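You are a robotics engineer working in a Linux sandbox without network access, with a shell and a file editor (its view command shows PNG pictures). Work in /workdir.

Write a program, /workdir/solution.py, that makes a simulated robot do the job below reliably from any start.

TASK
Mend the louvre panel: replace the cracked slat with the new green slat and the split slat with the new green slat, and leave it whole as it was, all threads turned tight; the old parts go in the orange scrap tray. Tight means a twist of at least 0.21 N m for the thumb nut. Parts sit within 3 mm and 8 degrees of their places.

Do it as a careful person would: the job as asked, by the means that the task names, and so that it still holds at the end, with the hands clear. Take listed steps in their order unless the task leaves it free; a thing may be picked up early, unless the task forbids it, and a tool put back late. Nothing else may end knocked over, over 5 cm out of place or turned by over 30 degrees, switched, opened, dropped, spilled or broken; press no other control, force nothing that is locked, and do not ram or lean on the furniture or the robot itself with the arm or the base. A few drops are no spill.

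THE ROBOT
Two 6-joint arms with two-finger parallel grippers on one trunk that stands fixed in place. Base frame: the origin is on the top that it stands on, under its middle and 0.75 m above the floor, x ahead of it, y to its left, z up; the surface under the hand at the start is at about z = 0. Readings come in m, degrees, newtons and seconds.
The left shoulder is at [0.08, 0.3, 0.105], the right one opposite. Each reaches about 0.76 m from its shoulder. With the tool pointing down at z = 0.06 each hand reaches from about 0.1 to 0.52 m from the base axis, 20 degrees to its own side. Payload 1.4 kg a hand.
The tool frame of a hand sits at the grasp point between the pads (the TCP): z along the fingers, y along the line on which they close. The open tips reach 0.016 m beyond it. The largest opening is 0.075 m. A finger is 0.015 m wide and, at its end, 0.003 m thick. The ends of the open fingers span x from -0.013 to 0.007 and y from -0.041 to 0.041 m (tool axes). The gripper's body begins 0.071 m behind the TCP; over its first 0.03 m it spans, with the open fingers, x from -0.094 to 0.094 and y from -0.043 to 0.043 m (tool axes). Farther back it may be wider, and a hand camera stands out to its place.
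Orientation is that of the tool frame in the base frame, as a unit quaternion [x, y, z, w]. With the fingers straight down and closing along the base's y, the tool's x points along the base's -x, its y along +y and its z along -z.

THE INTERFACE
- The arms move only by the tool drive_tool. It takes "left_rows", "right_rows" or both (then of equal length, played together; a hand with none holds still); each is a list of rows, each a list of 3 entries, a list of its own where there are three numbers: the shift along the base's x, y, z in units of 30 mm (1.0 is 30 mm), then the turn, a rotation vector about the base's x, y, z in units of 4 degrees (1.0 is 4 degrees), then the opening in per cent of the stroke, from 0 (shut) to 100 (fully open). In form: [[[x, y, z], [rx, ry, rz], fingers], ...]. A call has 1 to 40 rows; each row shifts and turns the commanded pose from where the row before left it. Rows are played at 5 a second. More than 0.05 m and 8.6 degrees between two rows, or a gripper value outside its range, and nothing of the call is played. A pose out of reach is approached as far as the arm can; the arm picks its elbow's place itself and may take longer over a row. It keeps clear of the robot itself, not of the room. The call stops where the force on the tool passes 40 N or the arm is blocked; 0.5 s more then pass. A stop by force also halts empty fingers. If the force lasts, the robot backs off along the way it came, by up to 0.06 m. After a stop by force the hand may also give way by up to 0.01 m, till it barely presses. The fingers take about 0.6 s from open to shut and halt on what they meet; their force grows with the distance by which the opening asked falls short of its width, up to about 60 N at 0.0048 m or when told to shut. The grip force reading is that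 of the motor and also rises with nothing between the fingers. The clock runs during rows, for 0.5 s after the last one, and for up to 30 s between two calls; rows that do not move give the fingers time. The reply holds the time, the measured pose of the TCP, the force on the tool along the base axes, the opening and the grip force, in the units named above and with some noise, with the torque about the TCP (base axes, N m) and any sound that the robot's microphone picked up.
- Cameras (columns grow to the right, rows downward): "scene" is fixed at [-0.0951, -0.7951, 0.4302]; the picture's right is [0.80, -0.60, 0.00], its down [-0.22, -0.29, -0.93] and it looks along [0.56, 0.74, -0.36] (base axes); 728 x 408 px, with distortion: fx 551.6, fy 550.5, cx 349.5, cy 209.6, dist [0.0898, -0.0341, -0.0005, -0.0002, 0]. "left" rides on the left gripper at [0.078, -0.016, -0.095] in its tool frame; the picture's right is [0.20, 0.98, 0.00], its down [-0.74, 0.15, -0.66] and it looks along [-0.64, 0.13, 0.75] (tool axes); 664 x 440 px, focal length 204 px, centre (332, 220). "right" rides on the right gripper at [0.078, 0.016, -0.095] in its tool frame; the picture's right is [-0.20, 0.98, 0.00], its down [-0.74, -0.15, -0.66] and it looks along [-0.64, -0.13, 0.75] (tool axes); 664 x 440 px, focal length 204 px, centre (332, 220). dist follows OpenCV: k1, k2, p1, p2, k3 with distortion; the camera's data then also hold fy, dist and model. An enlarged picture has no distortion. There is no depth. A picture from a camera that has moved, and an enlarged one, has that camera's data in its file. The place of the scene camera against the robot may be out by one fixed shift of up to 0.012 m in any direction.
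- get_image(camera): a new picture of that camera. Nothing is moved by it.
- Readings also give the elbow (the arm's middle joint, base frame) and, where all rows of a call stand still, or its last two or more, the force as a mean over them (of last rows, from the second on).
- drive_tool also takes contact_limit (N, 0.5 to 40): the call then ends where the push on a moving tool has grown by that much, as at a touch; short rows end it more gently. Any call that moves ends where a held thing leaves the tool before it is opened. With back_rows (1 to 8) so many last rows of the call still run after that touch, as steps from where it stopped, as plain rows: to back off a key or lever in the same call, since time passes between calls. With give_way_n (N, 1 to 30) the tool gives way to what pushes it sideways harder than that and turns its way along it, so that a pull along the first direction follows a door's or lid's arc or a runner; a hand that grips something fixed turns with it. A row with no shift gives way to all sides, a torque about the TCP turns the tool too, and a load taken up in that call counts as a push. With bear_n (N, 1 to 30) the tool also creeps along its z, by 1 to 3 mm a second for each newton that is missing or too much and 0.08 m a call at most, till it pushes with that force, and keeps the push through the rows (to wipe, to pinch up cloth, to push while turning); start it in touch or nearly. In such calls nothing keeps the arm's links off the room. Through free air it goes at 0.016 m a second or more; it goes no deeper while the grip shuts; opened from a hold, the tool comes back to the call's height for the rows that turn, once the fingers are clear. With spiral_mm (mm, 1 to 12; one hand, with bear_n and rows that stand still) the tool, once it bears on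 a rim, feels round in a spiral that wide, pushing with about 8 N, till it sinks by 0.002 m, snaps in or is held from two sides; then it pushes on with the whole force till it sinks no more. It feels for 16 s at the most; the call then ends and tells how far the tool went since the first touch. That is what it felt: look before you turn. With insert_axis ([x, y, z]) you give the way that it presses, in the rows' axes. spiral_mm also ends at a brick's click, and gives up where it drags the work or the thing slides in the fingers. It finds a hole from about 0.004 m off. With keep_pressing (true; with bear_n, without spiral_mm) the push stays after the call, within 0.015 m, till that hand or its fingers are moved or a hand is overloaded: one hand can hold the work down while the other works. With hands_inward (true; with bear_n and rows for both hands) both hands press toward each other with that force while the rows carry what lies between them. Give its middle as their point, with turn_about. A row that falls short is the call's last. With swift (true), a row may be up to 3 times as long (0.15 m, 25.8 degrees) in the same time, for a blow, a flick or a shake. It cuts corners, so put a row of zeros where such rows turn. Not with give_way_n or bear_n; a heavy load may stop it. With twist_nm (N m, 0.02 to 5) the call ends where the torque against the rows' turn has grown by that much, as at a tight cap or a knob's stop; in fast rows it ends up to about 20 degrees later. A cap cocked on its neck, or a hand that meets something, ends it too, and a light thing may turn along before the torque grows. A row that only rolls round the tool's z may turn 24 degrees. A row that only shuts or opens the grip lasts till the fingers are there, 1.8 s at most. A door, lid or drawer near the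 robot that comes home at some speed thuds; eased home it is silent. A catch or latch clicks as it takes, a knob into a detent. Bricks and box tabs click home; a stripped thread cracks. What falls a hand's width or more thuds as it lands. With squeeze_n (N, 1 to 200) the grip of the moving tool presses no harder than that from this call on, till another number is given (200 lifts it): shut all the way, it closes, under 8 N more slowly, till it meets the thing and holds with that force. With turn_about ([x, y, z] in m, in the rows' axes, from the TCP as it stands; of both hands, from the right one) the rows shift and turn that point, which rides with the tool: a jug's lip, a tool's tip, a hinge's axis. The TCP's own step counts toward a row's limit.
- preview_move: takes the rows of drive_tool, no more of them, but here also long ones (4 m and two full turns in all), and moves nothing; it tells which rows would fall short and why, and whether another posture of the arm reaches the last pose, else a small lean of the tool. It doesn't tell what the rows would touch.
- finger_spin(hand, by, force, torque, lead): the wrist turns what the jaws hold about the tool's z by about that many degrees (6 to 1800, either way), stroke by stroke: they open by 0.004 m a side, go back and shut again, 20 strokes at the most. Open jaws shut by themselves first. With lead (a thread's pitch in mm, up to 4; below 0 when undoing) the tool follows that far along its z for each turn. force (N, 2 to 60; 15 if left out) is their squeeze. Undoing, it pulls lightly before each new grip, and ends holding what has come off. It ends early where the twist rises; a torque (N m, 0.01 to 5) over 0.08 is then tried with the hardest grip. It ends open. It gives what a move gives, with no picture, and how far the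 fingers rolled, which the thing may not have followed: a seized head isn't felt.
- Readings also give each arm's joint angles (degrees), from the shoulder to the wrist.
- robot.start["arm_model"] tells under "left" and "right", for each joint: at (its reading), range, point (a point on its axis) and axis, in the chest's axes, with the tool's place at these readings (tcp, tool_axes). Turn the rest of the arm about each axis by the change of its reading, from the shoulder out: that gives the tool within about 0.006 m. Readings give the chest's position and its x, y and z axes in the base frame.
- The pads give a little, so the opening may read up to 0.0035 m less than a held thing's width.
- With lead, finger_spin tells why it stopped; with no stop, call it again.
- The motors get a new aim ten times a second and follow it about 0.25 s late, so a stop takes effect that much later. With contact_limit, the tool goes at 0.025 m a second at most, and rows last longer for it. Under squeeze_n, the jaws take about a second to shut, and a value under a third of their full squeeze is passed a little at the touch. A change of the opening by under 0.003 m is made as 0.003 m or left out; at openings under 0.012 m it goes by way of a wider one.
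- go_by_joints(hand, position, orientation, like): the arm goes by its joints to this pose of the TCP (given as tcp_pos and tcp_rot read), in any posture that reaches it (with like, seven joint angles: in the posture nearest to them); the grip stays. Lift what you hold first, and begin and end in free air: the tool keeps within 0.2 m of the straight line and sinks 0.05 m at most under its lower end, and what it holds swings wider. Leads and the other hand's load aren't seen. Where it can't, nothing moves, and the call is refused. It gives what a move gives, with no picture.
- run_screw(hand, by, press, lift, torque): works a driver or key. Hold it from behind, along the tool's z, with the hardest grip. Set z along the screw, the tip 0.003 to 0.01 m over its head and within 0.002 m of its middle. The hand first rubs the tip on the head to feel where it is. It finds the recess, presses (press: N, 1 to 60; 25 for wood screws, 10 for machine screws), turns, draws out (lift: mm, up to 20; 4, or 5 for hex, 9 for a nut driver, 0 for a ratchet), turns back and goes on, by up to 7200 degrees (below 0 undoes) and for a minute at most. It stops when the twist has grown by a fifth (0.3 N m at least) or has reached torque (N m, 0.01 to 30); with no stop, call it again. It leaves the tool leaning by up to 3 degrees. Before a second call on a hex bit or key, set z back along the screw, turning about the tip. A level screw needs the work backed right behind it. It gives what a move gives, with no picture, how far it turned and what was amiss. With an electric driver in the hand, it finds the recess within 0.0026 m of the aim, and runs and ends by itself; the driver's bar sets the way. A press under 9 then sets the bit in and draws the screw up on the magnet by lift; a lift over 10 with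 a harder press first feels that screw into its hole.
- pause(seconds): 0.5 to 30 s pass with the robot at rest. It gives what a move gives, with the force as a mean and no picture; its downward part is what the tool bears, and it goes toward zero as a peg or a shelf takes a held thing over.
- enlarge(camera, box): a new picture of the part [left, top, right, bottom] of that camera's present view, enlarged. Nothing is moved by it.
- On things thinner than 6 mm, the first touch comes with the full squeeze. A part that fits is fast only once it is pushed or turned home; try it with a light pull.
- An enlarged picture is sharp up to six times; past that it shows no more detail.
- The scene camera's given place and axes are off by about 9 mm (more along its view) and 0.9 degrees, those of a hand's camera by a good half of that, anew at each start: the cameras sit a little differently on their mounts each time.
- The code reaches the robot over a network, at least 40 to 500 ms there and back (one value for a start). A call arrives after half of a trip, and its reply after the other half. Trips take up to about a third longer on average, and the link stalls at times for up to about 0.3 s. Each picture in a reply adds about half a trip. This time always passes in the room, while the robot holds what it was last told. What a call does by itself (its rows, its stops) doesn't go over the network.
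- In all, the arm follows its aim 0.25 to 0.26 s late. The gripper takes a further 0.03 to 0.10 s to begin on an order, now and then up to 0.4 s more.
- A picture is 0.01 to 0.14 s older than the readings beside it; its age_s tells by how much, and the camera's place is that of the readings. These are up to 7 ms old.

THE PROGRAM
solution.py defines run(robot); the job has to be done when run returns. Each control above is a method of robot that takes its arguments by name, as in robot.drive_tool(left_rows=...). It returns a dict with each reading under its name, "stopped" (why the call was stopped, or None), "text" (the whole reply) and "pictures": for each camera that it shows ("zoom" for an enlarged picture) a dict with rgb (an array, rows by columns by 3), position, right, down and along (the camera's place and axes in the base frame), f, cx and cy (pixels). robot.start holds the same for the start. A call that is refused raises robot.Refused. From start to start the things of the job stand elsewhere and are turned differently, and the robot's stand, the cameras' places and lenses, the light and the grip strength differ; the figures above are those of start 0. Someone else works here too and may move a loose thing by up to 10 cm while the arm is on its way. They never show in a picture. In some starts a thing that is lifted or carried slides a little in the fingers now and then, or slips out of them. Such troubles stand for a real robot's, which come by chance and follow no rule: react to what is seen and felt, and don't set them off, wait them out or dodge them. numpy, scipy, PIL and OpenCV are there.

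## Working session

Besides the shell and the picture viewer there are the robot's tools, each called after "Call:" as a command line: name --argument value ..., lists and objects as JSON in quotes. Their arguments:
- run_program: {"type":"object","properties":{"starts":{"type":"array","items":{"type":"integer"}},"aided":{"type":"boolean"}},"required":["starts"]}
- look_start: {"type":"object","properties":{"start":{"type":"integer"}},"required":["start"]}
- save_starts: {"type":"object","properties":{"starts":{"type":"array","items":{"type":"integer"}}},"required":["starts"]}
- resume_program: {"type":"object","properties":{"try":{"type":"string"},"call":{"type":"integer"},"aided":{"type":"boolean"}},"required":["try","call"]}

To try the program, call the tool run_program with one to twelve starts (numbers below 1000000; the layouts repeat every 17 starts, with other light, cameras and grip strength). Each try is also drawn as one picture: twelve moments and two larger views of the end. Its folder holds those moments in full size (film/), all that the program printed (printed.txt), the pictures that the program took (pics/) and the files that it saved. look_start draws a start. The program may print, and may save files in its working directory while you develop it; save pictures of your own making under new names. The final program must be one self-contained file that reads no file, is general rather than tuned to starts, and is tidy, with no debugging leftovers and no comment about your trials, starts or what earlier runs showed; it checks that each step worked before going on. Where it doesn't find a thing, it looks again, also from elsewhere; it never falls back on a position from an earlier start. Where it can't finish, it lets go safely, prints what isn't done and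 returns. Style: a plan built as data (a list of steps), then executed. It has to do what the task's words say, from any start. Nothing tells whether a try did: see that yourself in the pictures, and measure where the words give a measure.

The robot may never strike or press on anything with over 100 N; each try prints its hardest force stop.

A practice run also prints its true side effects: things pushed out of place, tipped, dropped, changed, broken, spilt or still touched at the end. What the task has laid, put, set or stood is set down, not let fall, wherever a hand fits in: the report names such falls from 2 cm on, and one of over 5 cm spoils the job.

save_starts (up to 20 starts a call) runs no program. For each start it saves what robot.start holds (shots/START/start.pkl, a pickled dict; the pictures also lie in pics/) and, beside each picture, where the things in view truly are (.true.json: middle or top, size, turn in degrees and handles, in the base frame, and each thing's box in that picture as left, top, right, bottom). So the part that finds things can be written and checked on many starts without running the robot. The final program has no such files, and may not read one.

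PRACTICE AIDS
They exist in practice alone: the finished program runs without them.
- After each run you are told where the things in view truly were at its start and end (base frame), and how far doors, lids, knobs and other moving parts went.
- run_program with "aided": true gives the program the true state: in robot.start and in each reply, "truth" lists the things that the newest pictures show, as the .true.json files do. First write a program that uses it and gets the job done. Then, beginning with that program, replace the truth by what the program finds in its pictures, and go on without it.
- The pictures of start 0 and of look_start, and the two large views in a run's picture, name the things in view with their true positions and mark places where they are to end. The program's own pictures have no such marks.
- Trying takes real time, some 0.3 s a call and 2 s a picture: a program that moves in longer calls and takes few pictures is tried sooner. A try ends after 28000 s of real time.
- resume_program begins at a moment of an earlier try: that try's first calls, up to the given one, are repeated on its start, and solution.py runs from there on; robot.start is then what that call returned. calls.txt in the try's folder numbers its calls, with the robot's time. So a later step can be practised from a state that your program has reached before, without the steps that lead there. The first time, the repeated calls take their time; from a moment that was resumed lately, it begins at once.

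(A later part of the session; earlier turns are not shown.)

```bash
cd /workdir && cat src/e_room.py
```

```text
# ---------------------------------------------------------------- finding things

NEAR, FAR = -1, 1
FRAME, TRAY, REST = ("frame", 0), ("tray", 0), ("rest", 0)
NEW_SLATS = [("slat", "new 0"), ("slat", "new 1")]
SLOTS = [shift(0, 0.031, REST_Z), shift(0, -0.031, REST_Z)]
SEATS = {**{("nut", s): shift(s * STUD_X, 0, STRIP_TOP) for s in both(1)},
         **{("strip", s): flat(s * STUD_X, 0, 90, RAIL_TOP) for s in both(1)},
         **{("slat", i): shift(0, y, SLAT_Z) for i, y in enumerate(SLAT_Y)}}
SOLIDS = {"frame": frame_solids(), "tray": tray_solids(), "rest": rest_solids(),
          "nut": nut_solids(), "strip": strip_solids(), "slat": slat_solids()}
FOOTPRINTS = {"frame": (0.105, 0.15), "tray": (0.115, 0.075), "rest": (0.1, 0.065),
              "nut": (0.014, 0.014), "strip": (0.148, 0.0145), "slat": (0.086, 0.022)}

# How a thing shows from above: its colour, its pattern at a height, and its pose over that pattern.
Look = namedtuple("Look", "tell patches height yaws pose")
LOOKS = {
    "frame": Look(is_green, [(0.125, 0.17, -1), (0.105, 0.15, 1), (0.075, 0.124, 0)], STRIP_TOP, range(-60, 61, 4), shift()),
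    "tray": Look(is_orange, [(0.135, 0.095, -1), (0.115, 0.075, 1)], 0.02, range(-88, 91, 4), shift()),
    "strip": Look(is_green, [(0.165, 0.026, -1), (0.148, 0.0145, 1)], 0.008, range(-90, 90, 3), shift()),
    "nut": Look(is_brass, [(0.021, 0.021, -1), (0.016, 0.016, 0), (0.011, 0.011, 1)], 0.014, [0], shift()),
    "slat": Look(is_green, [(0.1, 0.034, -1), (0.086, 0.022, 0), (0.073, 0.02, 1)], 0.009, range(-88, 91, 4),
                 shift(z=0.0075) @ turn(x=90 - SLAT_LEAN)),
    "racked slat": Look(is_green, [(0.1, 0.032, -1), (0.086, 0.022, 0), (0.073, 0.012, 1)], REST_Z, range(-60, 61, 4),
                        shift(z=REST_Z)),
}

# How a loose part can lie: axes through its middle with z across its flat side, the turns about them that leave
# it the same, the attitudes that a fall leaves it in, the spread of a fall, and the tilt that still counts as flat.
Body = namedtuple("Body", "axes same attitudes spread flat")
BODIES = {
    "nut": Body(shift(z=0.0098), [turn(z=a + b) for a in (0, 90, 30, -30, 60, -60) for b in (0, 180)],
                [turn(), turn(x=180), turn(x=90), turn(x=-90), turn(y=90), turn(y=-90)], (18, 18, 18, 20, 20, 20), 18),
    "strip": Body(shift(z=0.005), [turn(), turn(x=180), turn(z=180), turn(y=180)],
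                  [turn(), turn(), turn(x=90)], (25, 22, 18, 12, 6, 12), 4),
    "slat": Body(turn(x=SLAT_LEAN - 90), [turn(), turn(x=180)],
                 [turn(), turn(x=55), turn(x=-55)], (18, 18, 18, 20, 6, 12), 20),
}
SURE, LIKELY, FAINT = 0.55, 0.35, 0.15
CELL = 0.004
TABLE = np.dstack([*np.mgrid[0.06:0.5:CELL, -0.56:0.56:CELL], np.zeros((110, 280))])
LOOKOUT, ELBOW_ROOM = 0.19, 0.16
LOOKS_ROUND = ((0, 0, 0.14), (-0.04, -0.07, 0.2), (0.04, 0.07, 0.2), (0, -0.16, 0.35), (0, 0.16, 0.35))


def settled(kind, pose):
    """The pose of a loose part, made flat if it is nearly so; a nut gets a level x axis."""
    body = BODIES[kind]
    T = pose @ body.axes
    if kind == "nut":
        across = np.cross(UP, T[:3, 2]) if body.flat < tilt(T) < 180 - body.flat else np.array([1.0, 0, 0])
        T = T @ turn(z=np.degrees(np.arctan2(across @ T[:3, 1], across @ T[:3, 0])))
    up = T[2, :3]
    nearest = np.sign(up) * (np.abs(up) == np.abs(up).max())
    if up @ nearest > np.cos(np.radians(body.flat)):
        T = T @ turn(*np.degrees(np.cross(nearest, up)))
    return T @ inv(body.axes)


def same_poses(kind, pose):
    body = BODIES[kind]
    return [pose @ body.axes @ T @ inv(body.axes) for T in body.same]


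def overhead(arm, x, y, z):
    """The hand pointing down over a place, or over the nearest one where the arm has room."""
    shoulder_x, shoulder_y = arm.pivots[0, :2]
    nearest = max(0.17, shoulder_x + np.sqrt(max(ELBOW_ROOM ** 2 - (y - shoulder_y) ** 2, 0)))
    poses = [flat(a, y, 0, z) @ DOWN for a in np.linspace(np.clip(x, nearest, 0.43), nearest, 8)]
    return next((pose for pose in poses if arm.reaches(pose)), poses[-1])


class Room:
    """What is known of the table: the poses of things, what sits in the frame, and where the top is bare."""

    def __init__(self, right, left):
        self.right, self.left = right, left
        self.pose = {}
        self.astray = {}
        self.seated = set(SEATS)
        self.bare = np.zeros(TABLE.shape[:2], bool)

    def solids(self, thing):
        parts = sorted(self.seated) if thing == FRAME else []
        return SOLIDS[thing[0]] + [solid for part in parts for solid in moved(SOLIDS[part[0]], SEATS[part])]

    def loads(self, without=None):
        return [solid for arm in (self.right, self.left) if arm.held not in (None, without)
                for solid in moved(SOLIDS[arm.held[0]], arm.tool @ arm.in_hand)]

    def scenery(self, without=None):
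        return self.loads(without) + [solid for thing, pose in self.pose.items() if thing != without
                                      for solid in moved(self.solids(thing), pose)]

    def survey(self, arm, x, y):
        """Look down on a place from high up, and note where the table is bare."""
        arm.travel(overhead(arm, min(x - 0.08, 0.3), y, LOOKOUT), within=0.02)
        view = arm.look()
        colours, seen = view.colours(TABLE, self.scenery())
        self.bare[seen] = is_bare(colours[seen])
        return view

    def candidates(self, view, thing, look, around, reach, count=4):
        """Poses [(share, pose)] at which a thing may be seen, the best fitting first."""
        known = [pose[:2, 3] for other, pose in self.pose.items() if other != thing and other[0] == thing[0]]
        fits = []
        for score, place in search(view, look, around, reach, self.loads(), count):
            if score > 0.3 and all(np.linalg.norm(place[:2, 3] - other) > 0.02 for other in known):
                spread = (12, 12, 12, 5, 5, 5) if thing == FRAME else (8, 8, 4, 12 if thing[0] == "slat" else 2, 2, 4)
                pose, share = fit([view], self.solids(thing), place @ look.pose, spread, self.scenery(thing), (12, 8, 4, 3, 1.5))
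                fits.append((share, pose))
                if share > SURE:
                    break
        return sorted(fits, key=lambda found: -found[0])

    def find(self, arm, thing, around, look):
        """Look for a thing from above, first around a place and then from elsewhere."""
        self.pose.pop(thing, None)
        for dx, dy, reach in LOOKS_ROUND:
            view = self.survey(arm, around[0] + dx, around[1] + dy)
            for share, pose in self.candidates(view, thing, look, around, reach)[:1]:
                if share > LIKELY:
                    self.pose[thing] = pose
                    return
        raise Failed(f"a {thing[0]} is not to be seen")

    def find_rest(self, around):
        """Find the new slats that are still on the rest, and the rest under them."""
        racked = [slat for slat in NEW_SLATS if REST not in self.pose or slat in self.pose]
        for thing in racked + [REST]:
            self.pose.pop(thing, None)
        for slat in racked:
            self.find(self.left, slat, around, LOOKS["racked slat"])
        for slat, pose in zip(racked, sorted((self.pose[slat] for slat in racked), key=lambda pose: -pose[1, 3])):
            self.pose[slat], self.pose[REST] = pose, level(pose @ inv(SLOTS[NEW_SLATS.index(slat)]))

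    def sight(self, thing, views, enough=FAINT):
        """Bring a thing's pose up to date from close by; False if it is not where it was."""
        kind, before, others = thing[0], self.pose[thing], self.scenery(thing)
        spread = (5, 5, 3, 1, 1, 3)
        if kind == "slat":
            spread = (5, 5, 3, 4, 2, 3)
        elif kind in BODIES:
            before = settled(kind, before)
        else:
            before = level(before)
        pose, share = fit(views, self.solids(thing), before, spread, others)
        if share < SURE and len(views) > 1:
            sought = seek(views, SOLIDS[kind], LOOKS[kind].tell, [before], (8, 8, 6, 5, 3, 3), others)
            pose, share = max((pose, share), sought, key=lambda found: found[1])
        seen = share > SURE or (share > enough and distance(before, pose, lever=FOOTPRINTS[kind][0]) < 5 * MM)
        if seen:
            self.pose[thing] = pose
        return seen

    def approach(self, arm, thing, stance, within=3 * MM):
        """Go to the pose stance(pose of the frame or tray), and see the thing from there."""
        for enough in (LIKELY, FAINT, FAINT, FAINT):
            before = self.pose[thing]
            arm.travel(stance(before), within)
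            if self.sight(thing, [arm.look()], enough):
                return
            try:
                self.find(arm, thing, before[:2, 3], LOOKS[thing[0]])
            finally:
                self.pose.setdefault(thing, before)
        raise Failed(f"the {thing[0]} does not stay in sight")

    def arm_for(self, pose):
        return self.right if pose[1, 3] < 0.08 else self.left

    def places_to_search(self, kind, last):
        """Where a part was last, and then wherever its colour shows."""
        yield level(last)
        x, y = last[:2, 3]
        for dx, dy, reach in LOOKS_ROUND:
            view = self.survey(self.arm_for(shift(x, y + dy)), x + dx, y + dy)
            for score, place in search(view, LOOKS[kind], (x, y), reach, self.scenery(), 2):
                if score > 0.25:
                    yield place

    def views_round(self, kind, place):
        """Three enlarged views of a place, with the things under it brought up to date."""
        arm, (x, y) = self.arm_for(place), place[:2, 3]
        half = np.add(FOOTPRINTS[kind], 0.045)
        window, wide, close = apply(place, [(a, b, 0.02) for a in both(half[0]) for b in both(half[1])]), [], []
        for dx, dy in ((-0.06, 0), (0, -0.05), (0, 0.05)):
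            arm.travel(overhead(arm, x + dx, y + dy, 0.115), within=0.01)
            wide.append(arm.look())
            close.append(arm.zoom(window))
        for thing in (FRAME, REST, TRAY):
            if np.linalg.norm(self.pose[thing][:2, 3] - (x, y)) < 0.25:
                pose, share = fit(wide, self.solids(thing), level(self.pose[thing]), (5, 5, 3, 1, 1, 3), self.scenery(thing))
                if share > FAINT:
                    self.pose[thing] = pose
        return close

    def locate(self, part):
        """Find a part that has gone astray, however it lies."""
        kind, body = part[0], BODIES[part[0]]
        solids = moved(SOLIDS[kind], inv(body.axes))
        for place in self.places_to_search(kind, self.astray[part]):
            views = self.views_round(kind, place)
            guesses = [raised(place, 0.022) @ attitude for attitude in body.attitudes]
            pose, share = seek(views, solids, LOOKS[kind].tell, guesses, body.spread, self.scenery())
            if share > FAINT:
                del self.astray[part]
                self.pose[part] = min(same_poses(kind, pose @ inv(body.axes)), key=tilt)
                return self.note_if_seated(part)
        raise Failed(f"a {kind} is not to be seen")

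    def sits_in(self, seat, pose):
        kind = seat[0]
        offs = [to_twist(inv(self.pose[FRAME] @ SEATS[seat]) @ T) for T in same_poses(kind, pose)]
        if kind == "nut":
            return np.linalg.norm(offs[0][:2]) < 3 * MM and offs[0][2] < 0.011 and tilt(pose) < 15
        ends = FOOTPRINTS[kind][0]
        return any((np.abs(off) < (3.5 * MM, 3 * MM, 3.5 * MM, 0.25, 3 * MM / ends, 3 * MM / ends)).all() for off in offs)

    def note_if_seated(self, part):
        for seat in set(SEATS) - self.seated:
            if seat[0] == part[0] and self.sits_in(seat, self.pose[part]):
                self.seated.add(seat)
                del self.pose[part]
                return

    def free_spots(self, footprint, wish, room):
        """Level poses at which a footprint has bare table around it, those with room and near a wished one first."""
        free = self.bare.copy()
        for thing, pose in self.pose.items():
            free &= (np.abs(apply(inv(level(pose)), TABLE)[..., :2]) > FOOTPRINTS[thing[0]]).any(-1)
        clearance = cv2.distanceTransform(np.uint8(free), cv2.DIST_L2, 5) * CELL
        radius = int(np.hypot(*footprint) / CELL) + 1
        cells = np.dstack([*np.mgrid[-radius:radius + 1, -radius:radius + 1] * CELL, np.zeros((2 * radius + 1,) * 2)])
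        away = np.linalg.norm(TABLE[..., :2] - wish[:2, 3], axis=-1)
        yaws, scores = heading(wish) + np.array([0, -8, 8, -16, 16]), []
        for yaw in yaws:
            covered = (np.abs(apply(turn(z=-yaw), cells)[..., :2]) <= footprint).all(-1)
            least = cv2.erode(clearance, np.uint8(covered), borderValue=0)
            scores.append(np.where(least > 0, np.minimum(least, room) - 0.08 * away - 1e-4 * abs(yaw - yaws[0]), -1))
        scores = np.array(scores)
        while scores.max() > -1:
            k, i, j = np.unravel_index(scores.argmax(), scores.shape)
            yield flat(*TABLE[i, j, :2], yaws[k])
            scores[:, np.linalg.norm(TABLE - TABLE[i, j], axis=-1) < 0.015] = -1
```

```bash
cd /workdir && cat src/f_job.py | head -330
```

```text
# ---------------------------------------------------------------- grips

# A way to hold a part: the tool's pose in the part's axes, the opening before the grip, and the width held.
Grip = namedtuple("Grip", "tool gap width")
MOST_LEAN = 38


def nut_grip(pitch=0, aside=0.0, height=0.0082):
    return Grip(BODIES["nut"].axes @ turn(x=pitch) @ flat(0, aside, 90, height) @ DOWN, 0.038, 0.0268)


def strip_grip(x=-0.012, on_edge=False):
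    tool = turn(x=90) @ shift(x, 0, 0.018) if on_edge else shift(x, 0, 0.0138)
    return Grip(BODIES["strip"].axes @ tool @ DOWN, *((0.022, 0.009) if on_edge else (0.038, 0.028)))


def edge_grip(x=-0.015, height=0.0197):
    """A slat by its faces, over its upper edge."""
    return Grip(turn(x=SLAT_LEAN) @ shift(x, 0, height) @ DOWN, 0.016, 0.005)


def side_grip(x=0.0, height=0.0095, opening=0.06):
    """A slat across its width."""
    return Grip(BODIES["slat"].axes @ shift(x, 0, height) @ DOWN, opening, 0.042)


# The grips with which parts go into the frame, and those for parts that lie anyhow; the better ones first.
GRIPS = {"nut": nut_grip(), "strip": strip_grip(), "slat": edge_grip()}
SIDE_GRIPS = [side_grip(x, height, opening) for height in (0.0095, 0.013) for opening in (0.06, 0.052) for x in (0, -0.03, 0.03)]
ANY_GRIPS = {
    "nut": [nut_grip(s * pitch, aside, height) for pitch in (0, 20, 52, 62, 75, 90, 142, 150, 160, 180) for s in both(1)
            for height, aside in ((0.0105, 0), (0.0115, 0.004), (0.0115, -0.004), (0.0138, 0.004), (0.0138, -0.007))],
    "strip": [strip_grip(x, on_edge) for x in (-0.012, 0.02, -0.04, 0.05, -0.07) for on_edge in (False, True)],
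    "slat": SIDE_GRIPS + [edge_grip(x, height) for height in (0.0197, 0.028) for x in (-0.015, 0.02, -0.045)],
}
PAD_PLANE = np.array([1, 0, 1, 0, 1, 0])


# ---------------------------------------------------------------- the job

TURNING_HEIGHT, CARRYING_HEIGHT = 0.0225, 0.074
PITCH, THREAD = MM, 6 * MM
LOOSEN, TIGHTEN = (-45, 135), (135, -45)
HOLD_DOWN = np.array([0, 0, -9 / STIFFNESS, 0, 0, 0])
TIGHT = 0.37


class Job:
    """The steps of the plan. Each can be begun again after take_stock, and goes on from what it finds."""

    def __init__(self, robot):
        self.right, self.left = Arm(robot, "right"), Arm(robot, "left")
        self.right.partner, self.left.partner = self.left, self.right
        self.room = Room(self.right, self.left)
        self.damaged, self.missed = [], []
        self.spots, self.unscrewed = {}, set()

    @property
    def frame(self):
        return self.room.pose[FRAME]

    def hover(self, place, within=3 * MM):
        """Take the right hand to a pose that is given in the frame's axes, and see the frame from there."""
        self.room.approach(self.right, FRAME, lambda frame: level(frame) @ place, within=within)

    # getting ready

    def first_sight(self, arm, stance, around):
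        """Find the frame with an arm whose wrist may be off by some degrees; return the view, if it is there."""
        arm.errors, arm.base = np.zeros(12), np.eye(4)
        arm.travel(stance, within=0.02)
        view, found = arm.look(), []
        for wrist in ((0, 0), (4, 0), (-4, 0), (0, 4), (0, -4), (4, 4), (4, -4), (-4, 4), (-4, -4)):
            arm.errors[3:5] = np.radians(wrist)
            found += [(share, inv(view.camera) @ pose)
                      for share, pose in self.room.candidates(view, FRAME, LOOKS["frame"], around, 0.2, count=1)]
        arm.errors = np.zeros(12)
        share, seen = max(found, key=lambda entry: entry[0], default=(0, None))
        return (view, seen) if share > LIKELY else None

    def calibrate_mount(self, arm, places):
        for place in places:
            arm.travel(place @ shift(z=0.07) @ DOWN, within=0.02)
            if arm.calibrate_mount():
                return
        raise Failed(f"the {arm.side} fingertips are not to be seen")

    def calibrate_joints(self, arm, first, viewpoints):
        """Look at the frame from several sides; return its pose as this arm sees it, if the views agree."""
        sightings = [first]
        frame, misfit = arm.calibrate_joints(sightings)
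        for x, y, z, yaw, roll in viewpoints:
            arm.travel(frame @ flat(x, y, yaw, z) @ turn(x=roll) @ DOWN, within=0.02)
            view = arm.look()
            pose, share = fit([view], self.room.solids(FRAME), frame, (10, 10, 10, 3, 3, 3), reaches=(10, 5, 3, 1.5))
            if share > LIKELY:
                sightings.append((view, inv(view.camera) @ pose))
                frame, misfit = arm.calibrate_joints(sightings)
        print("DEV", len(sightings), misfit, np.degrees(arm.errors).round(2), fmt6(gap(arm.given_mount, arm.mount)))
        return frame if len(sightings) > len(viewpoints) / 2 + 1 and misfit < 2 else None

    def calibrate_right(self):
        arm = self.right
        viewpoints = [(-0.09, -0.02, 0.11, -20, 0), (-0.08, 0, 0.11, 90, 0), (0.07, 0, 0.10, 80, 0), (0.07, 0, 0.10, 0, 0),
                      (0, 0.10, 0.12, 0, 35), (0, -0.06, 0.12, 0, 35), (-0.04, 0.08, 0.14, 0, 0)]
        bare_places = [flat(-0.02, 0.175, 90), flat(-0.04, -0.225), flat(-0.02, -0.26, 90), flat(-0.04, 0.23)]
        for x, y in ((0.26, -0.17), (0.22, -0.24), (0.29, -0.10), (0.26, -0.33), (0.26, 0.0)):
            first = self.first_sight(arm, flat(x, y, 0, LOOKOUT) @ DOWN, (x + 0.08, y))
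            if first:
                frame = arm.calibrate_joints([first])[0]
                self.calibrate_mount(arm, [frame @ place for place in bare_places])
                frame = self.calibrate_joints(arm, first, viewpoints)
                if frame is not None:
                    self.room.pose[FRAME] = frame
                    return
        raise Failed("the right arm does not get a clear sight of the frame")

    def calibrate_left(self):
        """The left arm is also made to agree with the right one on where the frame is."""
        arm, frame = self.left, level(self.frame)
        self.calibrate_mount(arm, [flat(x, y) for x, y in ((0.27, 0.36), (0.16, 0.06), (0.38, 0.02), (0.2, 0.45))])
        viewpoints = [(-0.1, 0.15, 0.11, -30, 0), (-0.04, 0.05, 0.13, 0, -30), (-0.12, 0.2, 0.12, -55, 0),
                      (-0.02, 0.2, 0.12, 0, -35), (-0.1, 0.15, 0.12, 30, 0)]
        for x, y in ((-0.1, 0.14), (-0.06, 0.1), (-0.12, 0.18)):
            first = self.first_sight(arm, frame @ flat(x, y, -10, 0.17) @ DOWN, frame[:2, 3])
            seen = self.calibrate_joints(arm, first, viewpoints) if first else None
            if seen is not None:
                if distance(seen, frame) > 0.03:
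                    self.hover(flat(-0.05, 0.03, 0, 0.14) @ DOWN, within=0.01)
                arm.base = level(self.frame) @ inv(seen)
                return
        raise Failed("the left arm does not get a clear sight of the frame")

    def find_damage(self):
        """Cracks show as lines that are not green on a slat's upper face."""
        x, z = np.mgrid[-0.06:0.06:0.002, -0.012:0.0141:0.001]
        face = apply(turn(x=SLAT_LEAN), np.dstack([x, np.full_like(x, 0.0032), z]))
        for y in (0.09, 0.03, 0.14):
            self.hover(flat(-0.05, y, 0, 0.14) @ DOWN, within=0.01)
            cracked = []
            for i in range(len(SLAT_Y)):
                colours, seen = self.right.plain_view.colours(apply(self.frame @ SEATS["slat", i], face), self.room.scenery())
                cracked.append(np.mean(greenness(colours[seen]) < 0) if seen.sum() > 50 else 0.0)
            order = np.argsort(cracked)[::-1]
            print("DEV", np.round(cracked, 3))
            if cracked[order[1]] > 0.02 + 3 * cracked[order[2]]:
                self.damaged = [("slat", int(i)) for i in sorted(order[:2], reverse=True)]
                return
        raise Failed("the two damaged slats cannot be told from the others")

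    def find_supplies(self):
        self.room.find(self.left, TRAY, (0.3, 0.34), LOOKS["tray"])
        self.room.find_rest((0.3, 0.2))

    # taking hold

    def choose_grip(self, arm, part, grips):
        """The first grip that suits a loose part as it lies, and the index of the part's same pose that it is meant for."""
        pose = settled(part[0], self.room.pose[part])
        poses = same_poses(part[0], raised(pose, max(0, -apply(pose, corners(SOLIDS[part[0]]))[:, 2].min())))
        obstacles = self.room.scenery(part)
        for slack in (MM, 4 * MM):
            for grip in grips:
                for index, pose in enumerate(poses):
                    tool = pose @ grip.tool
                    misses = sum(distance(tool, other) < 4 * MM for other in self.missed)
                    if lean(tool) < 56 and misses < 2 and arm.has_room(tool, grip.gap, obstacles, slack):
                        return grip, index
        return None

    def close_on(self, arm, part, pose, grip):
        """Shut the fingers on a part at a pose; the pads centre and square it."""
        off = to_twist(inv(arm.tool) @ pose @ grip.tool)
        arm.set_fingers(0)
        print("DEV gripped", fmt6(off), arm.opening)
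        if abs(arm.opening - grip.width) > 3 * MM:
            self.missed.append(pose @ grip.tool)
            raise Failed(f"the fingers did not get hold of a {part[0]}")
        arm.held, arm.grip, arm.in_hand = part, grip, from_twist(off * PAD_PLANE) @ inv(grip.tool)
        self.missed.clear()
        self.room.pose.pop(part, None)
        self.room.seated.discard(part)

    def reach_in(self, arm, goal):
        """Go the last way to a grip along the fingers."""
        arm.move(goal @ shift(z=-0.025), within=2 * MM)
        if arm.creep(goal, goal[:3, 2], step=5 * MM):
            arm.ease(goal[:3, 2])

    def lift(self, arm, height):
        if arm.pull(height * UP):
            raise Failed(f"a {arm.held[0]} is stuck")

    def pick_up(self, arm, part, grips):
        """See a loose part from two places and pick it up; if it is not there, find it and hold nothing."""
        room, kind = self.room, part[0]
        choice = self.choose_grip(arm, part, grips)
        if not choice:
            room.astray[part] = room.pose.pop(part)
            raise Failed(f"a {kind} lies where the fingers cannot get at it")
        grip, index = choice

        def pose():
            return same_poses(kind, settled(kind, room.pose[part]))[index]

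        def view():
            plain = arm.look()
            return arm.zoom(apply(room.pose[part], corners(SOLIDS[kind])), margin=16) if kind == "nut" else plain

        arm.set_fingers(grip.gap)
        tool = pose() @ grip.tool
        beside = max((tool @ shift(0, y, -0.062) for y in both(0.04)), key=lambda T: T[2, 3] + 0.01 * arm.reaches(T))
        arm.travel(beside, within=0.008)
        views = [view()]
        arm.move(tool @ shift(z=-0.05), within=3 * MM)
        if not room.sight(part, views + [view()], LIKELY):
            return self.look_for(part)
        if distance(tool, pose() @ grip.tool) > 0.008 and not self.choose_grip(arm, part, [grip]):
            return
        arm.move(pose() @ grip.tool @ shift(z=-0.03), within=2 * MM)
        room.sight(part, views + [view()], LIKELY)
        goal = pose() @ grip.tool
        if grip.width == SIDE_GRIPS[0].width and goal[2, 3] < 0.025:
            self.reach_in(arm, raised(goal, 0.003))
            arm.creep(raised(goal, -0.006), -UP, step=1.5 * MM)
            arm.ease(-UP)
        else:
            self.reach_in(arm, goal)
        self.close_on(arm, part, pose(), grip)
        self.lift(arm, 0.02 if kind == "nut" else 0.04)

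    def look_for(self, part):
        room = self.room
        on_rest = part in NEW_SLATS and distance(room.pose[part], room.pose[REST] @ SLOTS[NEW_SLATS.index(part)]) < 0.02
        if on_rest and not room.sight(REST, [room.survey(self.left, *room.pose[REST][:2, 3])]):
            return room.find_rest(room.pose[REST][:2, 3])
        room.astray[part] = room.pose.pop(part)
        room.locate(part)

    def take_out(self, part):
        """Take a strip or a slat out of the frame."""
        arm, grip = self.right, GRIPS[part[0]]
        place = SEATS[part] @ grip.tool
        arm.set_fingers(grip.gap)
        self.hover(place @ shift(z=-0.05))
        arm.move(self.frame @ place @ shift(z=-0.028), within=2 * MM)
        self.room.sight(FRAME, [arm.look()])
        self.reach_in(arm, self.frame @ place)
        self.close_on(arm, part, self.frame @ SEATS[part], grip)
        self.lift(arm, 0.04)

    def fetch(self, part):
        """Get a part into the right hand with the grip that it goes into the frame with."""
        arm, kind = self.right, part[0]
        for _ in range(9):
            if part in self.room.seated:
                self.unscrew(part) if kind == "nut" else self.take_out(part)
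            elif self.choose_grip(arm, part, [GRIPS[kind]]):
                self.pick_up(arm, part, [GRIPS[kind]])
            elif part in NEW_SLATS:
                self.fetch_left(part, SIDE_GRIPS)
                self.put_away(self.left)
            else:
                self.shift_fallen(part)
            if arm.held:
                return
        raise Failed(f"a {kind} cannot be got hold of")

    def fetch_left(self, slat, grips):
        """Get a slat into the left hand; the right one lays it down for that where needed."""
        for _ in range(6):
            if slat in self.room.seated:
                self.take_out(slat)
                self.put_away(self.right)
            elif self.room.pose[slat][1, 3] > -0.03 and self.choose_grip(self.left, slat, grips):
                self.pick_up(self.left, slat, grips)
            else:
                self.shift_fallen(slat)
            if self.left.held:
                return
        raise Failed("the left hand cannot get hold of a slat")

    def shift_fallen(self, part):
        """Pick a part up as it lies, and lay it down better."""
        grips = ANY_GRIPS[part[0]]
        arm = self.right if part[0] != "slat" or self.choose_grip(self.right, part, grips) else self.left
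        turning = part[0] == "nut" and tilt(self.room.pose[part]) > 60
        spot = self.turning_spot(part) if turning else self.spot_for(part)
        self.pick_up(arm, part, grips)
        if arm.held:
            self.lay_down(arm, spot @ LOOKS[part[0]].pose)
            self.look_for(part)

    def inspect_hold(self, arm):
        """See in close pictures how the held part lies in the fingers."""
        kind, plain = arm.held[0], arm.look()
        in_hand = from_twist(to_twist(arm.in_hand @ arm.grip.tool) * PAD_PLANE) @ inv(arm.grip.tool)
        window = [(-0.105, 0, 0), (-0.02, 0, 0)] if kind == "slat" else corners(SOLIDS["nut"][:1])
        views = [arm.zoom(apply(arm.tool @ in_hand, window))] + [plain] * (kind != "nut")
        tool, solids, others = views[0].tool, moved(SOLIDS[kind], in_hand), self.room.scenery(arm.held)
        pose, share = fit(views, solids, tool, (3, 0.3, 5, 0.1, 0.3 if kind == "nut" else 1.5, 0.3), others)
        if share < SURE:
            sought = seek(views, solids, LOOKS[kind].tell, [tool], (7, 0.3, 5, 0.1, 5, 0.3), others)
            pose, share = max((pose, share), (sought[0], sought[1] - 0.1), key=lambda found: found[1])
        print("DEV in hand", fmt(arm.in_hand @ arm.grip.tool), "->", fmt(inv(tool) @ pose @ in_hand @ arm.grip.tool), "%.2f" % share)
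        if share > LIKELY:
            arm.in_hand = inv(tool) @ pose @ in_hand

    # letting go

    def let_go(self, arm, back):
        """Open the fingers and draw them back along their length."""
        arm.held = None
        arm.set_fingers(min(arm.grip.gap, arm.grip.width + 0.011))
        arm.pull(-back * arm.tool[:3, 2])

    def lay_down(self, arm, pose):
        """Lower the held part until it touches, as near to a pose as the hand can lean, and let it tip the rest."""
        part, axes = arm.held, BODIES[arm.held[0]].axes
        points = corners(SOLIDS[part[0]])
        rolled = [pose @ axes @ turn(x=roll) @ inv(axes) for roll in sorted(range(-180, 180, 2), key=abs)]
        held = min(rolled, key=lambda T: max(lean(T @ inv(arm.in_hand)), MOST_LEAN + 3 * (part[0] == "slat")))
        foot = points[apply(held, points)[:, 2].argmin()]
        if held is not rolled[0] and pose[2, 3] < REST_Z - 0.005:
            held = shift(*(apply(pose, foot) - apply(held, foot))) @ held
            held = raised(held, apply(pose, points)[:, 2].min() - apply(held, foot)[2])
        goal = held @ inv(arm.in_hand)
        arm.travel(raised(goal, 0.014), within=3 * MM)
```

```bash
cd /workdir && cat src/f_job.py | tail -n +331
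```

```text
        touched = arm.creep(raised(goal, -0.012), -UP, step=3 * MM)
        print("DEV set down", touched, fmt6(gap(goal, arm.tool)), arm.force, arm.torque)
        arm.ease(-UP)
        self.room.pose[part] = shift(*(arm.tool - goal)[:2, 3]) @ pose
        self.let_go(arm, 0.04)

    def find_spot(self, footprint, wish, room, usable, count=30, yaws=(0,)):
        for dy in (0, -0.08, 0.08):
            self.room.survey(self.right, wish[0, 3] - 0.05, wish[1, 3] + dy)
            for spot in islice(self.room.free_spots(footprint, wish, room), count):
                for yaw in yaws:
                    if usable(spot @ turn(z=yaw)):
                        print("DEV spot", fmt(spot @ turn(z=yaw)))
                        return spot @ turn(z=yaw)
        raise Failed("there is no free place on the table")

    def spot_for(self, part):
        """A bare place where the right hand can lay a part; all slats share one that the left hand reaches too."""
        kind, side = part
        key = kind if kind == "slat" else part
        if key not in self.spots:
            frame, tool = level(self.frame), GRIPS[kind].tool
            if kind == "slat":
                footprint, wish, room, tool = (0.09, 0.036), frame @ shift(-0.02, 0.2), 0.03, shift(0, 0.008, 0.0185) @ tool
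            elif kind == "strip":
                footprint, wish, room = FOOTPRINTS[kind], flat(0.27, -0.42 + 0.035 * side), 0.02
            else:
                wish = frame @ shift(-0.155, 0.04) if side == NEAR else flat(0.46, -0.39, heading(frame))
                footprint, room = (0.02, 0.02), 0.025
            self.spots[key] = self.find_spot(
                footprint, wish, room, lambda spot: self.right.reaches(spot @ tool) and self.right.reaches(raised(spot @ tool, 0.06)))
        return self.spots[key]

    def turning_spot(self, nut):
        """A bare place where the hand can lean to both sides, to turn a nut over by way of its rim."""
        def usable(spot):
            tools = [spot @ shift(z=0.014) @ turn(x=roll) @ flat(0, 0, 90, 0.012) @ DOWN for roll in both(MOST_LEAN)]
            return all(self.right.has_room(tool, GRIPS["nut"].gap, obstacles, 0) for tool in tools)

        if ("turning", nut) not in self.spots:
            obstacles = self.room.scenery(nut)
            self.spots["turning", nut] = self.find_spot((0.02, 0.02), flat(0.18, 0.02), 0.01, usable, 300, (-90, -75, -105, 0, 20, -30))
        return self.spots["turning", nut]

    def put_away(self, arm):
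        """Lay the held part where it waits: a new slat on the rest, anything else on its spot on the table."""
        part, room = arm.held, self.room
        proper = arm.grip is GRIPS[part[0]]
        if part in NEW_SLATS and proper == (arm is self.right):
            arm.travel(raised(room.pose[REST] @ shift(y=0.1) @ inv(arm.in_hand), 0.1), within=0.01)
            room.sight(REST, [arm.look()])
            return self.lay_down(arm, level(room.pose[REST]) @ SLOTS[0])
        pose = self.spot_for(part) @ LOOKS[part[0]].pose
        if proper and part[0] != "slat":
            if part[0] == "nut":
                arm.move(at_height(arm.tool, CARRYING_HEIGHT), within=0.01)
                arm.move(self.nut_corner(part[1], pose), within=0.01, pace=0.015)
                arm.move(at_height(pose @ arm.grip.tool, CARRYING_HEIGHT), within=0.01, pace=0.015)
            else:
                self.swing_strip()
            arm.travel(raised(pose @ arm.grip.tool, 0.02))
            self.inspect_hold(arm)
        self.lay_down(arm, pose)

    def put_in(self, seat, lead_in, rests_at, slack, bias=shift()):
        """Lower the held part from lead_in above its seat until it rests, feeling round where it catches."""
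        arm, room, part = self.right, self.room, self.right.held

        def tool(height):
            return raised(SEATS[seat], height) @ bias @ inv(arm.in_hand)

        def height():
            print("DEV seat", fmt(inv(self.frame @ SEATS[seat]) @ arm.tool @ arm.in_hand), arm.force, arm.torque)
            return (inv(self.frame @ SEATS[seat]) @ arm.tool @ arm.in_hand)[2, 3]

        for _ in range(3):
            if seat[0] == "slat":
                arm.travel(level(self.frame) @ shift(-0.03, 0.19, 0.08) @ inv(arm.in_hand), within=0.02)
                self.inspect_hold(arm)
            self.hover(tool(lead_in + 0.012))
            self.inspect_hold(arm)
            arm.move(self.frame @ tool(lead_in + 0.008), within=2 * MM)
            room.sight(FRAME, [arm.look()])
            arm.creep(self.frame @ tool(lead_in), -UP, step=4 * MM)
            bottom = self.frame @ tool(rests_at - 0.006)
            arm.creep(bottom, -UP)
            for radius in (1.5, 2.5, 3.5, 3.5):
                if height() < rests_at + 2 * MM:
                    break
                arm.wiggle(radius * MM, 0.3 * radius)
                if arm.force[2] < 4:
                    arm.creep(bottom, -UP, steer=False)
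            if height() < rests_at + slack:
                arm.ease(-UP)
                room.pose[part] = raised(self.frame @ SEATS[seat], rests_at)
                self.let_go(arm, 0.04)
                return self.confirm_seat(part, seat)
            self.lift(arm, lead_in + 0.01 - height())
        raise Failed(f"a {seat[0]} does not go into its seat")

    def confirm_seat(self, part, seat):
        """See that a part that was let go sits in its seat."""
        arm, room, kind = self.right, self.room, part[0]
        place, view = inv(self.frame) @ room.pose[part], arm.look()
        room.sight(FRAME, [view])
        room.pose[part] = self.frame @ place
        if kind == "nut":
            view = arm.zoom(apply(room.pose[part], corners(SOLIDS[kind])))
        pose, share = fit([view], SOLIDS[kind], room.pose[part], (2, 2, 1, 1, 0.5, 1), room.scenery(part))
        print("DEV confirm", part, fmt(inv(room.pose[part]) @ pose), "%.2f" % share)
        if share > FAINT and room.sits_in(seat, pose):
            room.pose[part] = pose
            room.note_if_seated(part)
        else:
            self.look_for(part)
        if seat not in room.seated:
            raise Failed(f"a {kind} does not sit in its seat")

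    # after trouble

    def back_off(self):
        """Note what has slipped, and draw empty hands out of wherever they are."""
        for arm in (self.right, self.left):
            if arm.lost:
                self.room.astray[arm.lost], arm.lost = arm.tool @ arm.in_hand, None
            if not arm.held and arm.tool[2, 3] < CLEAR:
                if arm.fingers == 0:
                    arm.set_fingers(arm.opening + 0.011)
                arm.pull(-0.04 * arm.tool[:3, 2])

    def take_stock(self):
        """Get back to empty hands and known places."""
        self.back_off()
        for arm in (self.right, self.left):
            if arm.held:
                self.put_away(arm)
        for part in list(self.room.astray):
            self.room.arm_for(self.room.astray[part]).set_fingers(STROKE)
            self.room.locate(part)

    def give_up(self):
        """Set down whatever is held, let go, and take the hands away."""
        for arm in (self.right, self.left):
            for action in (self.put_away, self.lower_and_open):
                with suppress(Failed, arm.robot.Refused):
                    if arm.held:
                        action(arm)
        with suppress(Failed, self.right.robot.Refused):
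            self.back_off()
            self.clear_hands()

    def lower_and_open(self, arm):
        arm.creep(at_height(arm.tool, 0), -UP, step=5 * MM, steer=False)
        arm.ease(-UP)
        self.let_go(arm, 0.04)

    # nuts

    def over_stud(self, side, height, yaw):
        return self.frame @ SEATS["nut", side] @ flat(0, 0, yaw, TURNING_HEIGHT + height) @ DOWN

    def follow_frame(self, side):
        """The frame creeps while a nut is turned."""
        screen = cylinder(side * STUD_X, 0, 0.016, (STRIP_TOP, 0.06), HAND).moved(self.frame)
        pose, share = fit([self.right.look()], self.room.solids(FRAME), level(self.frame), (5, 5, 3, 1, 1, 3), [screen])
        if share > FAINT:
            self.room.pose[FRAME] = pose

    def stroke_rows(self, side, height, yaws, home, count):
        """Go to the nut; return the rows that turn it, drawing the frame back toward home."""
        arm = self.right
        self.follow_frame(side)
        arm.move(self.over_stud(side, height, yaws[0]), within=1.5 * MM, pace=5 * MM)
        draw = (home - self.frame @ SEATS["nut", side])[:2, 3]
        draw = np.r_[draw * min(1, 2 * MM / (np.linalg.norm(draw) + 1e-9)), PITCH * (yaws[1] - yaws[0]) / 360]
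        path = [shift(*(u * draw)) @ self.over_stud(side, height, yaws[0] + u * (yaws[1] - yaws[0]))
                for u in np.linspace(0, 1, count + 1)]
        return arm.rows_through(path, 0)

    def turn_back(self, side, height, yaw):
        """Open the fingers and turn them round the nut."""
        arm = self.right
        path = [self.over_stud(side, height, a) for a in np.linspace(self.hand_yaw(), yaw, 9)]
        if arm.drive([arm.row(), *arm.rows_through(path, arm.fingers), arm.row()], swift=True)["stopped"]:
            raise Failed("the hand was stopped beside a nut")

    def hand_yaw(self):
        return (heading(inv(self.frame) @ self.right.tool @ inv(DOWN)) + 135) % 360 - 135

    def nut_corner(self, side, spot):
        """Nuts go along their strip and never across the louvres, where a fall would lose them."""
        y = np.clip((inv(self.frame) @ spot)[1, 3], -0.18, 0.18)
        return level(self.frame) @ flat(side * STUD_X, y, 90, CARRYING_HEIGHT) @ DOWN

    def unscrew(self, nut):
        """Turn a nut off its stud and lift it."""
        arm, side, grip = self.right, nut[1], GRIPS["nut"]
        arm.set_fingers(grip.gap)
        self.hover(SEATS[nut] @ flat(0, 0, LOOSEN[0], 0.048) @ DOWN)
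        home, shut = self.frame @ SEATS[nut], arm.row(fingers=0)
        strokes = 0 if nut in self.unscrewed else round(2 * THREAD / PITCH) + 1
        for _ in range(6):
            for left in range(strokes, 0, -1):
                height = THREAD - (left - 1) * PITCH / 2
                rows = self.stroke_rows(side, height, LOOSEN, home, 10)
                if height <= 0:
                    rows = [arm.row(HOLD_DOWN, 0), shut, *rows, arm.row(-HOLD_DOWN, 0)]
                arm.drive([shut, *rows, shut], swift=True)
                self.turn_back(side, height, LOOSEN[0] if left > 1 else 90)
            self.follow_frame(side)
            arm.move(self.over_stud(side, THREAD, 90), pace=5 * MM)
            loose = raised(self.frame @ SEATS[nut], THREAD)
            arm.move(loose @ grip.tool, within=MM, pace=5 * MM)
            self.close_on(arm, nut, loose, grip)
            self.unscrewed.add(nut)
            if not arm.pull(0.013 * UP, limit=5):
                return
            arm.held, strokes = None, 2
            self.room.seated.add(nut)
            arm.set_fingers(grip.gap)
            self.turn_back(side, THREAD, LOOSEN[0])
        raise Failed("a nut does not come off")

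    def put_on_nut(self, side):
        arm, nut = self.right, ("nut", side)
        if nut not in self.room.seated:
            self.fetch(nut)
            self.inspect_hold(arm)
            arm.move(at_height(arm.tool, CARRYING_HEIGHT + 0.003), within=0.005)
            for corner in (self.nut_corner(side, arm.tool), self.nut_corner(side, self.frame)):
                arm.move(raised(corner, 0.003), within=0.008, pace=0.015)
            self.put_in(nut, STUD_TOP - STRIP_TOP + 2 * MM, THREAD, 2.5 * MM)

    def twist_home(self, side, height):
        """Turn the gripped nut on in small steps, holding the frame down through it; tell whether it has got tight."""
        arm, twists = self.right, [0, 0]
        arm.drive([arm.row(HOLD_DOWN, 0), arm.row(fingers=0)])
        while np.mean(twists[-2:]) < TIGHT and len(twists) < 30:
            yaw = self.hand_yaw()
            if yaw < TIGHTEN[1] - 5 or (len(twists) > 6 and np.mean(twists[-3:]) < 0.08):
                break
            arm.drive(arm.rows_through([self.over_stud(side, height, a) for a in (yaw, yaw - 2)], 0) + [arm.row(fingers=0)] * 3)
            print("DEV tighten %.1f" % self.hand_yaw(), arm.force, arm.torque, DEV["truth"] and arm.look() and truth("frame") or [], truth("nut"))
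            twists.append(arm.torque[2])
        arm.drive([arm.row(-HOLD_DOWN, 0), arm.row(fingers=0)])
        return np.mean(twists[-2:]) >= TIGHT

    def tighten_nut(self, side):
        arm, nut = self.right, ("nut", side)
        arm.set_fingers(GRIPS["nut"].gap)
        self.hover(SEATS[nut] @ flat(0, 0, TIGHTEN[0], 0.055) @ DOWN)
        home, shut = self.frame @ SEATS[nut], arm.row(fingers=0)
        for count in range(22):
            height = max(THREAD - count * PITCH / 2, 0)
            stopped = arm.drive([shut, *self.stroke_rows(side, height, TIGHTEN, home, 30), shut], twist_nm=0.12)["stopped"]
            print("DEV stroke", count, "%.1f" % self.hand_yaw(), arm.torque, truth("nut"))
            if stopped and self.twist_home(side, height):
                arm.set_fingers(GRIPS["nut"].gap)
                arm.pull(0.04 * UP)
                return
            self.turn_back(side, height, TIGHTEN[0])
        raise Failed("a nut does not get tight")

    # strips and slats

    def take_off(self, part):
        """Take a nut or a strip off the frame and lay it on the table."""
        spot, room = self.spot_for(part), self.room
        if part in room.seated or distance(room.pose[part], spot, lever=0) > 0.03:
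            self.fetch(part)
            self.put_away(self.right)

    def swing_strip(self):
        """A strip is turned a quarter round between the frame and its spot, where it has room to swing."""
        self.right.travel(flat(0.3, -0.27, 45, CLEAR) @ DOWN, within=0.02)

    def put_on_strip(self, side):
        strip = ("strip", side)
        if strip not in self.room.seated:
            self.fetch(strip)
            self.inspect_hold(self.right)
            self.swing_strip()
            self.put_in(strip, STUD_TOP - RAIL_TOP + 2 * MM, 0, 2.5 * MM, shift(y=-side * 0.4 * MM))

    def in_tray(self, slat):
        if slat not in self.room.pose:
            return False
        ends = apply(inv(level(self.room.pose[TRAY])) @ self.room.pose[slat], [(x, 0, 0) for x in both(0.08)])
        return (np.abs(ends) < (*FOOTPRINTS["tray"], 0.03)).all()

    def scrap_slat(self, k):
        """The right hand takes a damaged slat out and lays it down; the left one lays it in the tray."""
        arm, room, slat = self.left, self.room, self.damaged[k]
        if slat in room.seated:
            self.spots.pop("slat", None)
            self.spot_for(slat)
        if not self.in_tray(slat):
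            self.fetch_left(slat, ANY_GRIPS["slat"])
            room.approach(arm, TRAY, lambda tray: flat(tray[0, 3] - 0.05, tray[1, 3] - 0.18, 0, 0.14) @ DOWN, within=0.01)
            self.lay_down(arm, level(room.pose[TRAY]) @ shift(0, 0.03 - 0.06 * k, TRAY_FLOOR) @ LOOKS["slat"].pose)
            if not room.sight(slat, [arm.look()]):
                self.look_for(slat)
            if not self.in_tray(slat):
                raise Failed("an old slat is not in the tray")
        room.pose["slat", f"old {k}"] = room.pose.pop(slat)

    def put_in_slat(self, k):
        if self.damaged[k] not in self.room.seated:
            self.fetch(NEW_SLATS[k])
            self.put_in(self.damaged[k], 0.028, 0, 6 * MM)

    def clear_hands(self):
        self.right.go_home()
        self.left.go_home()
```

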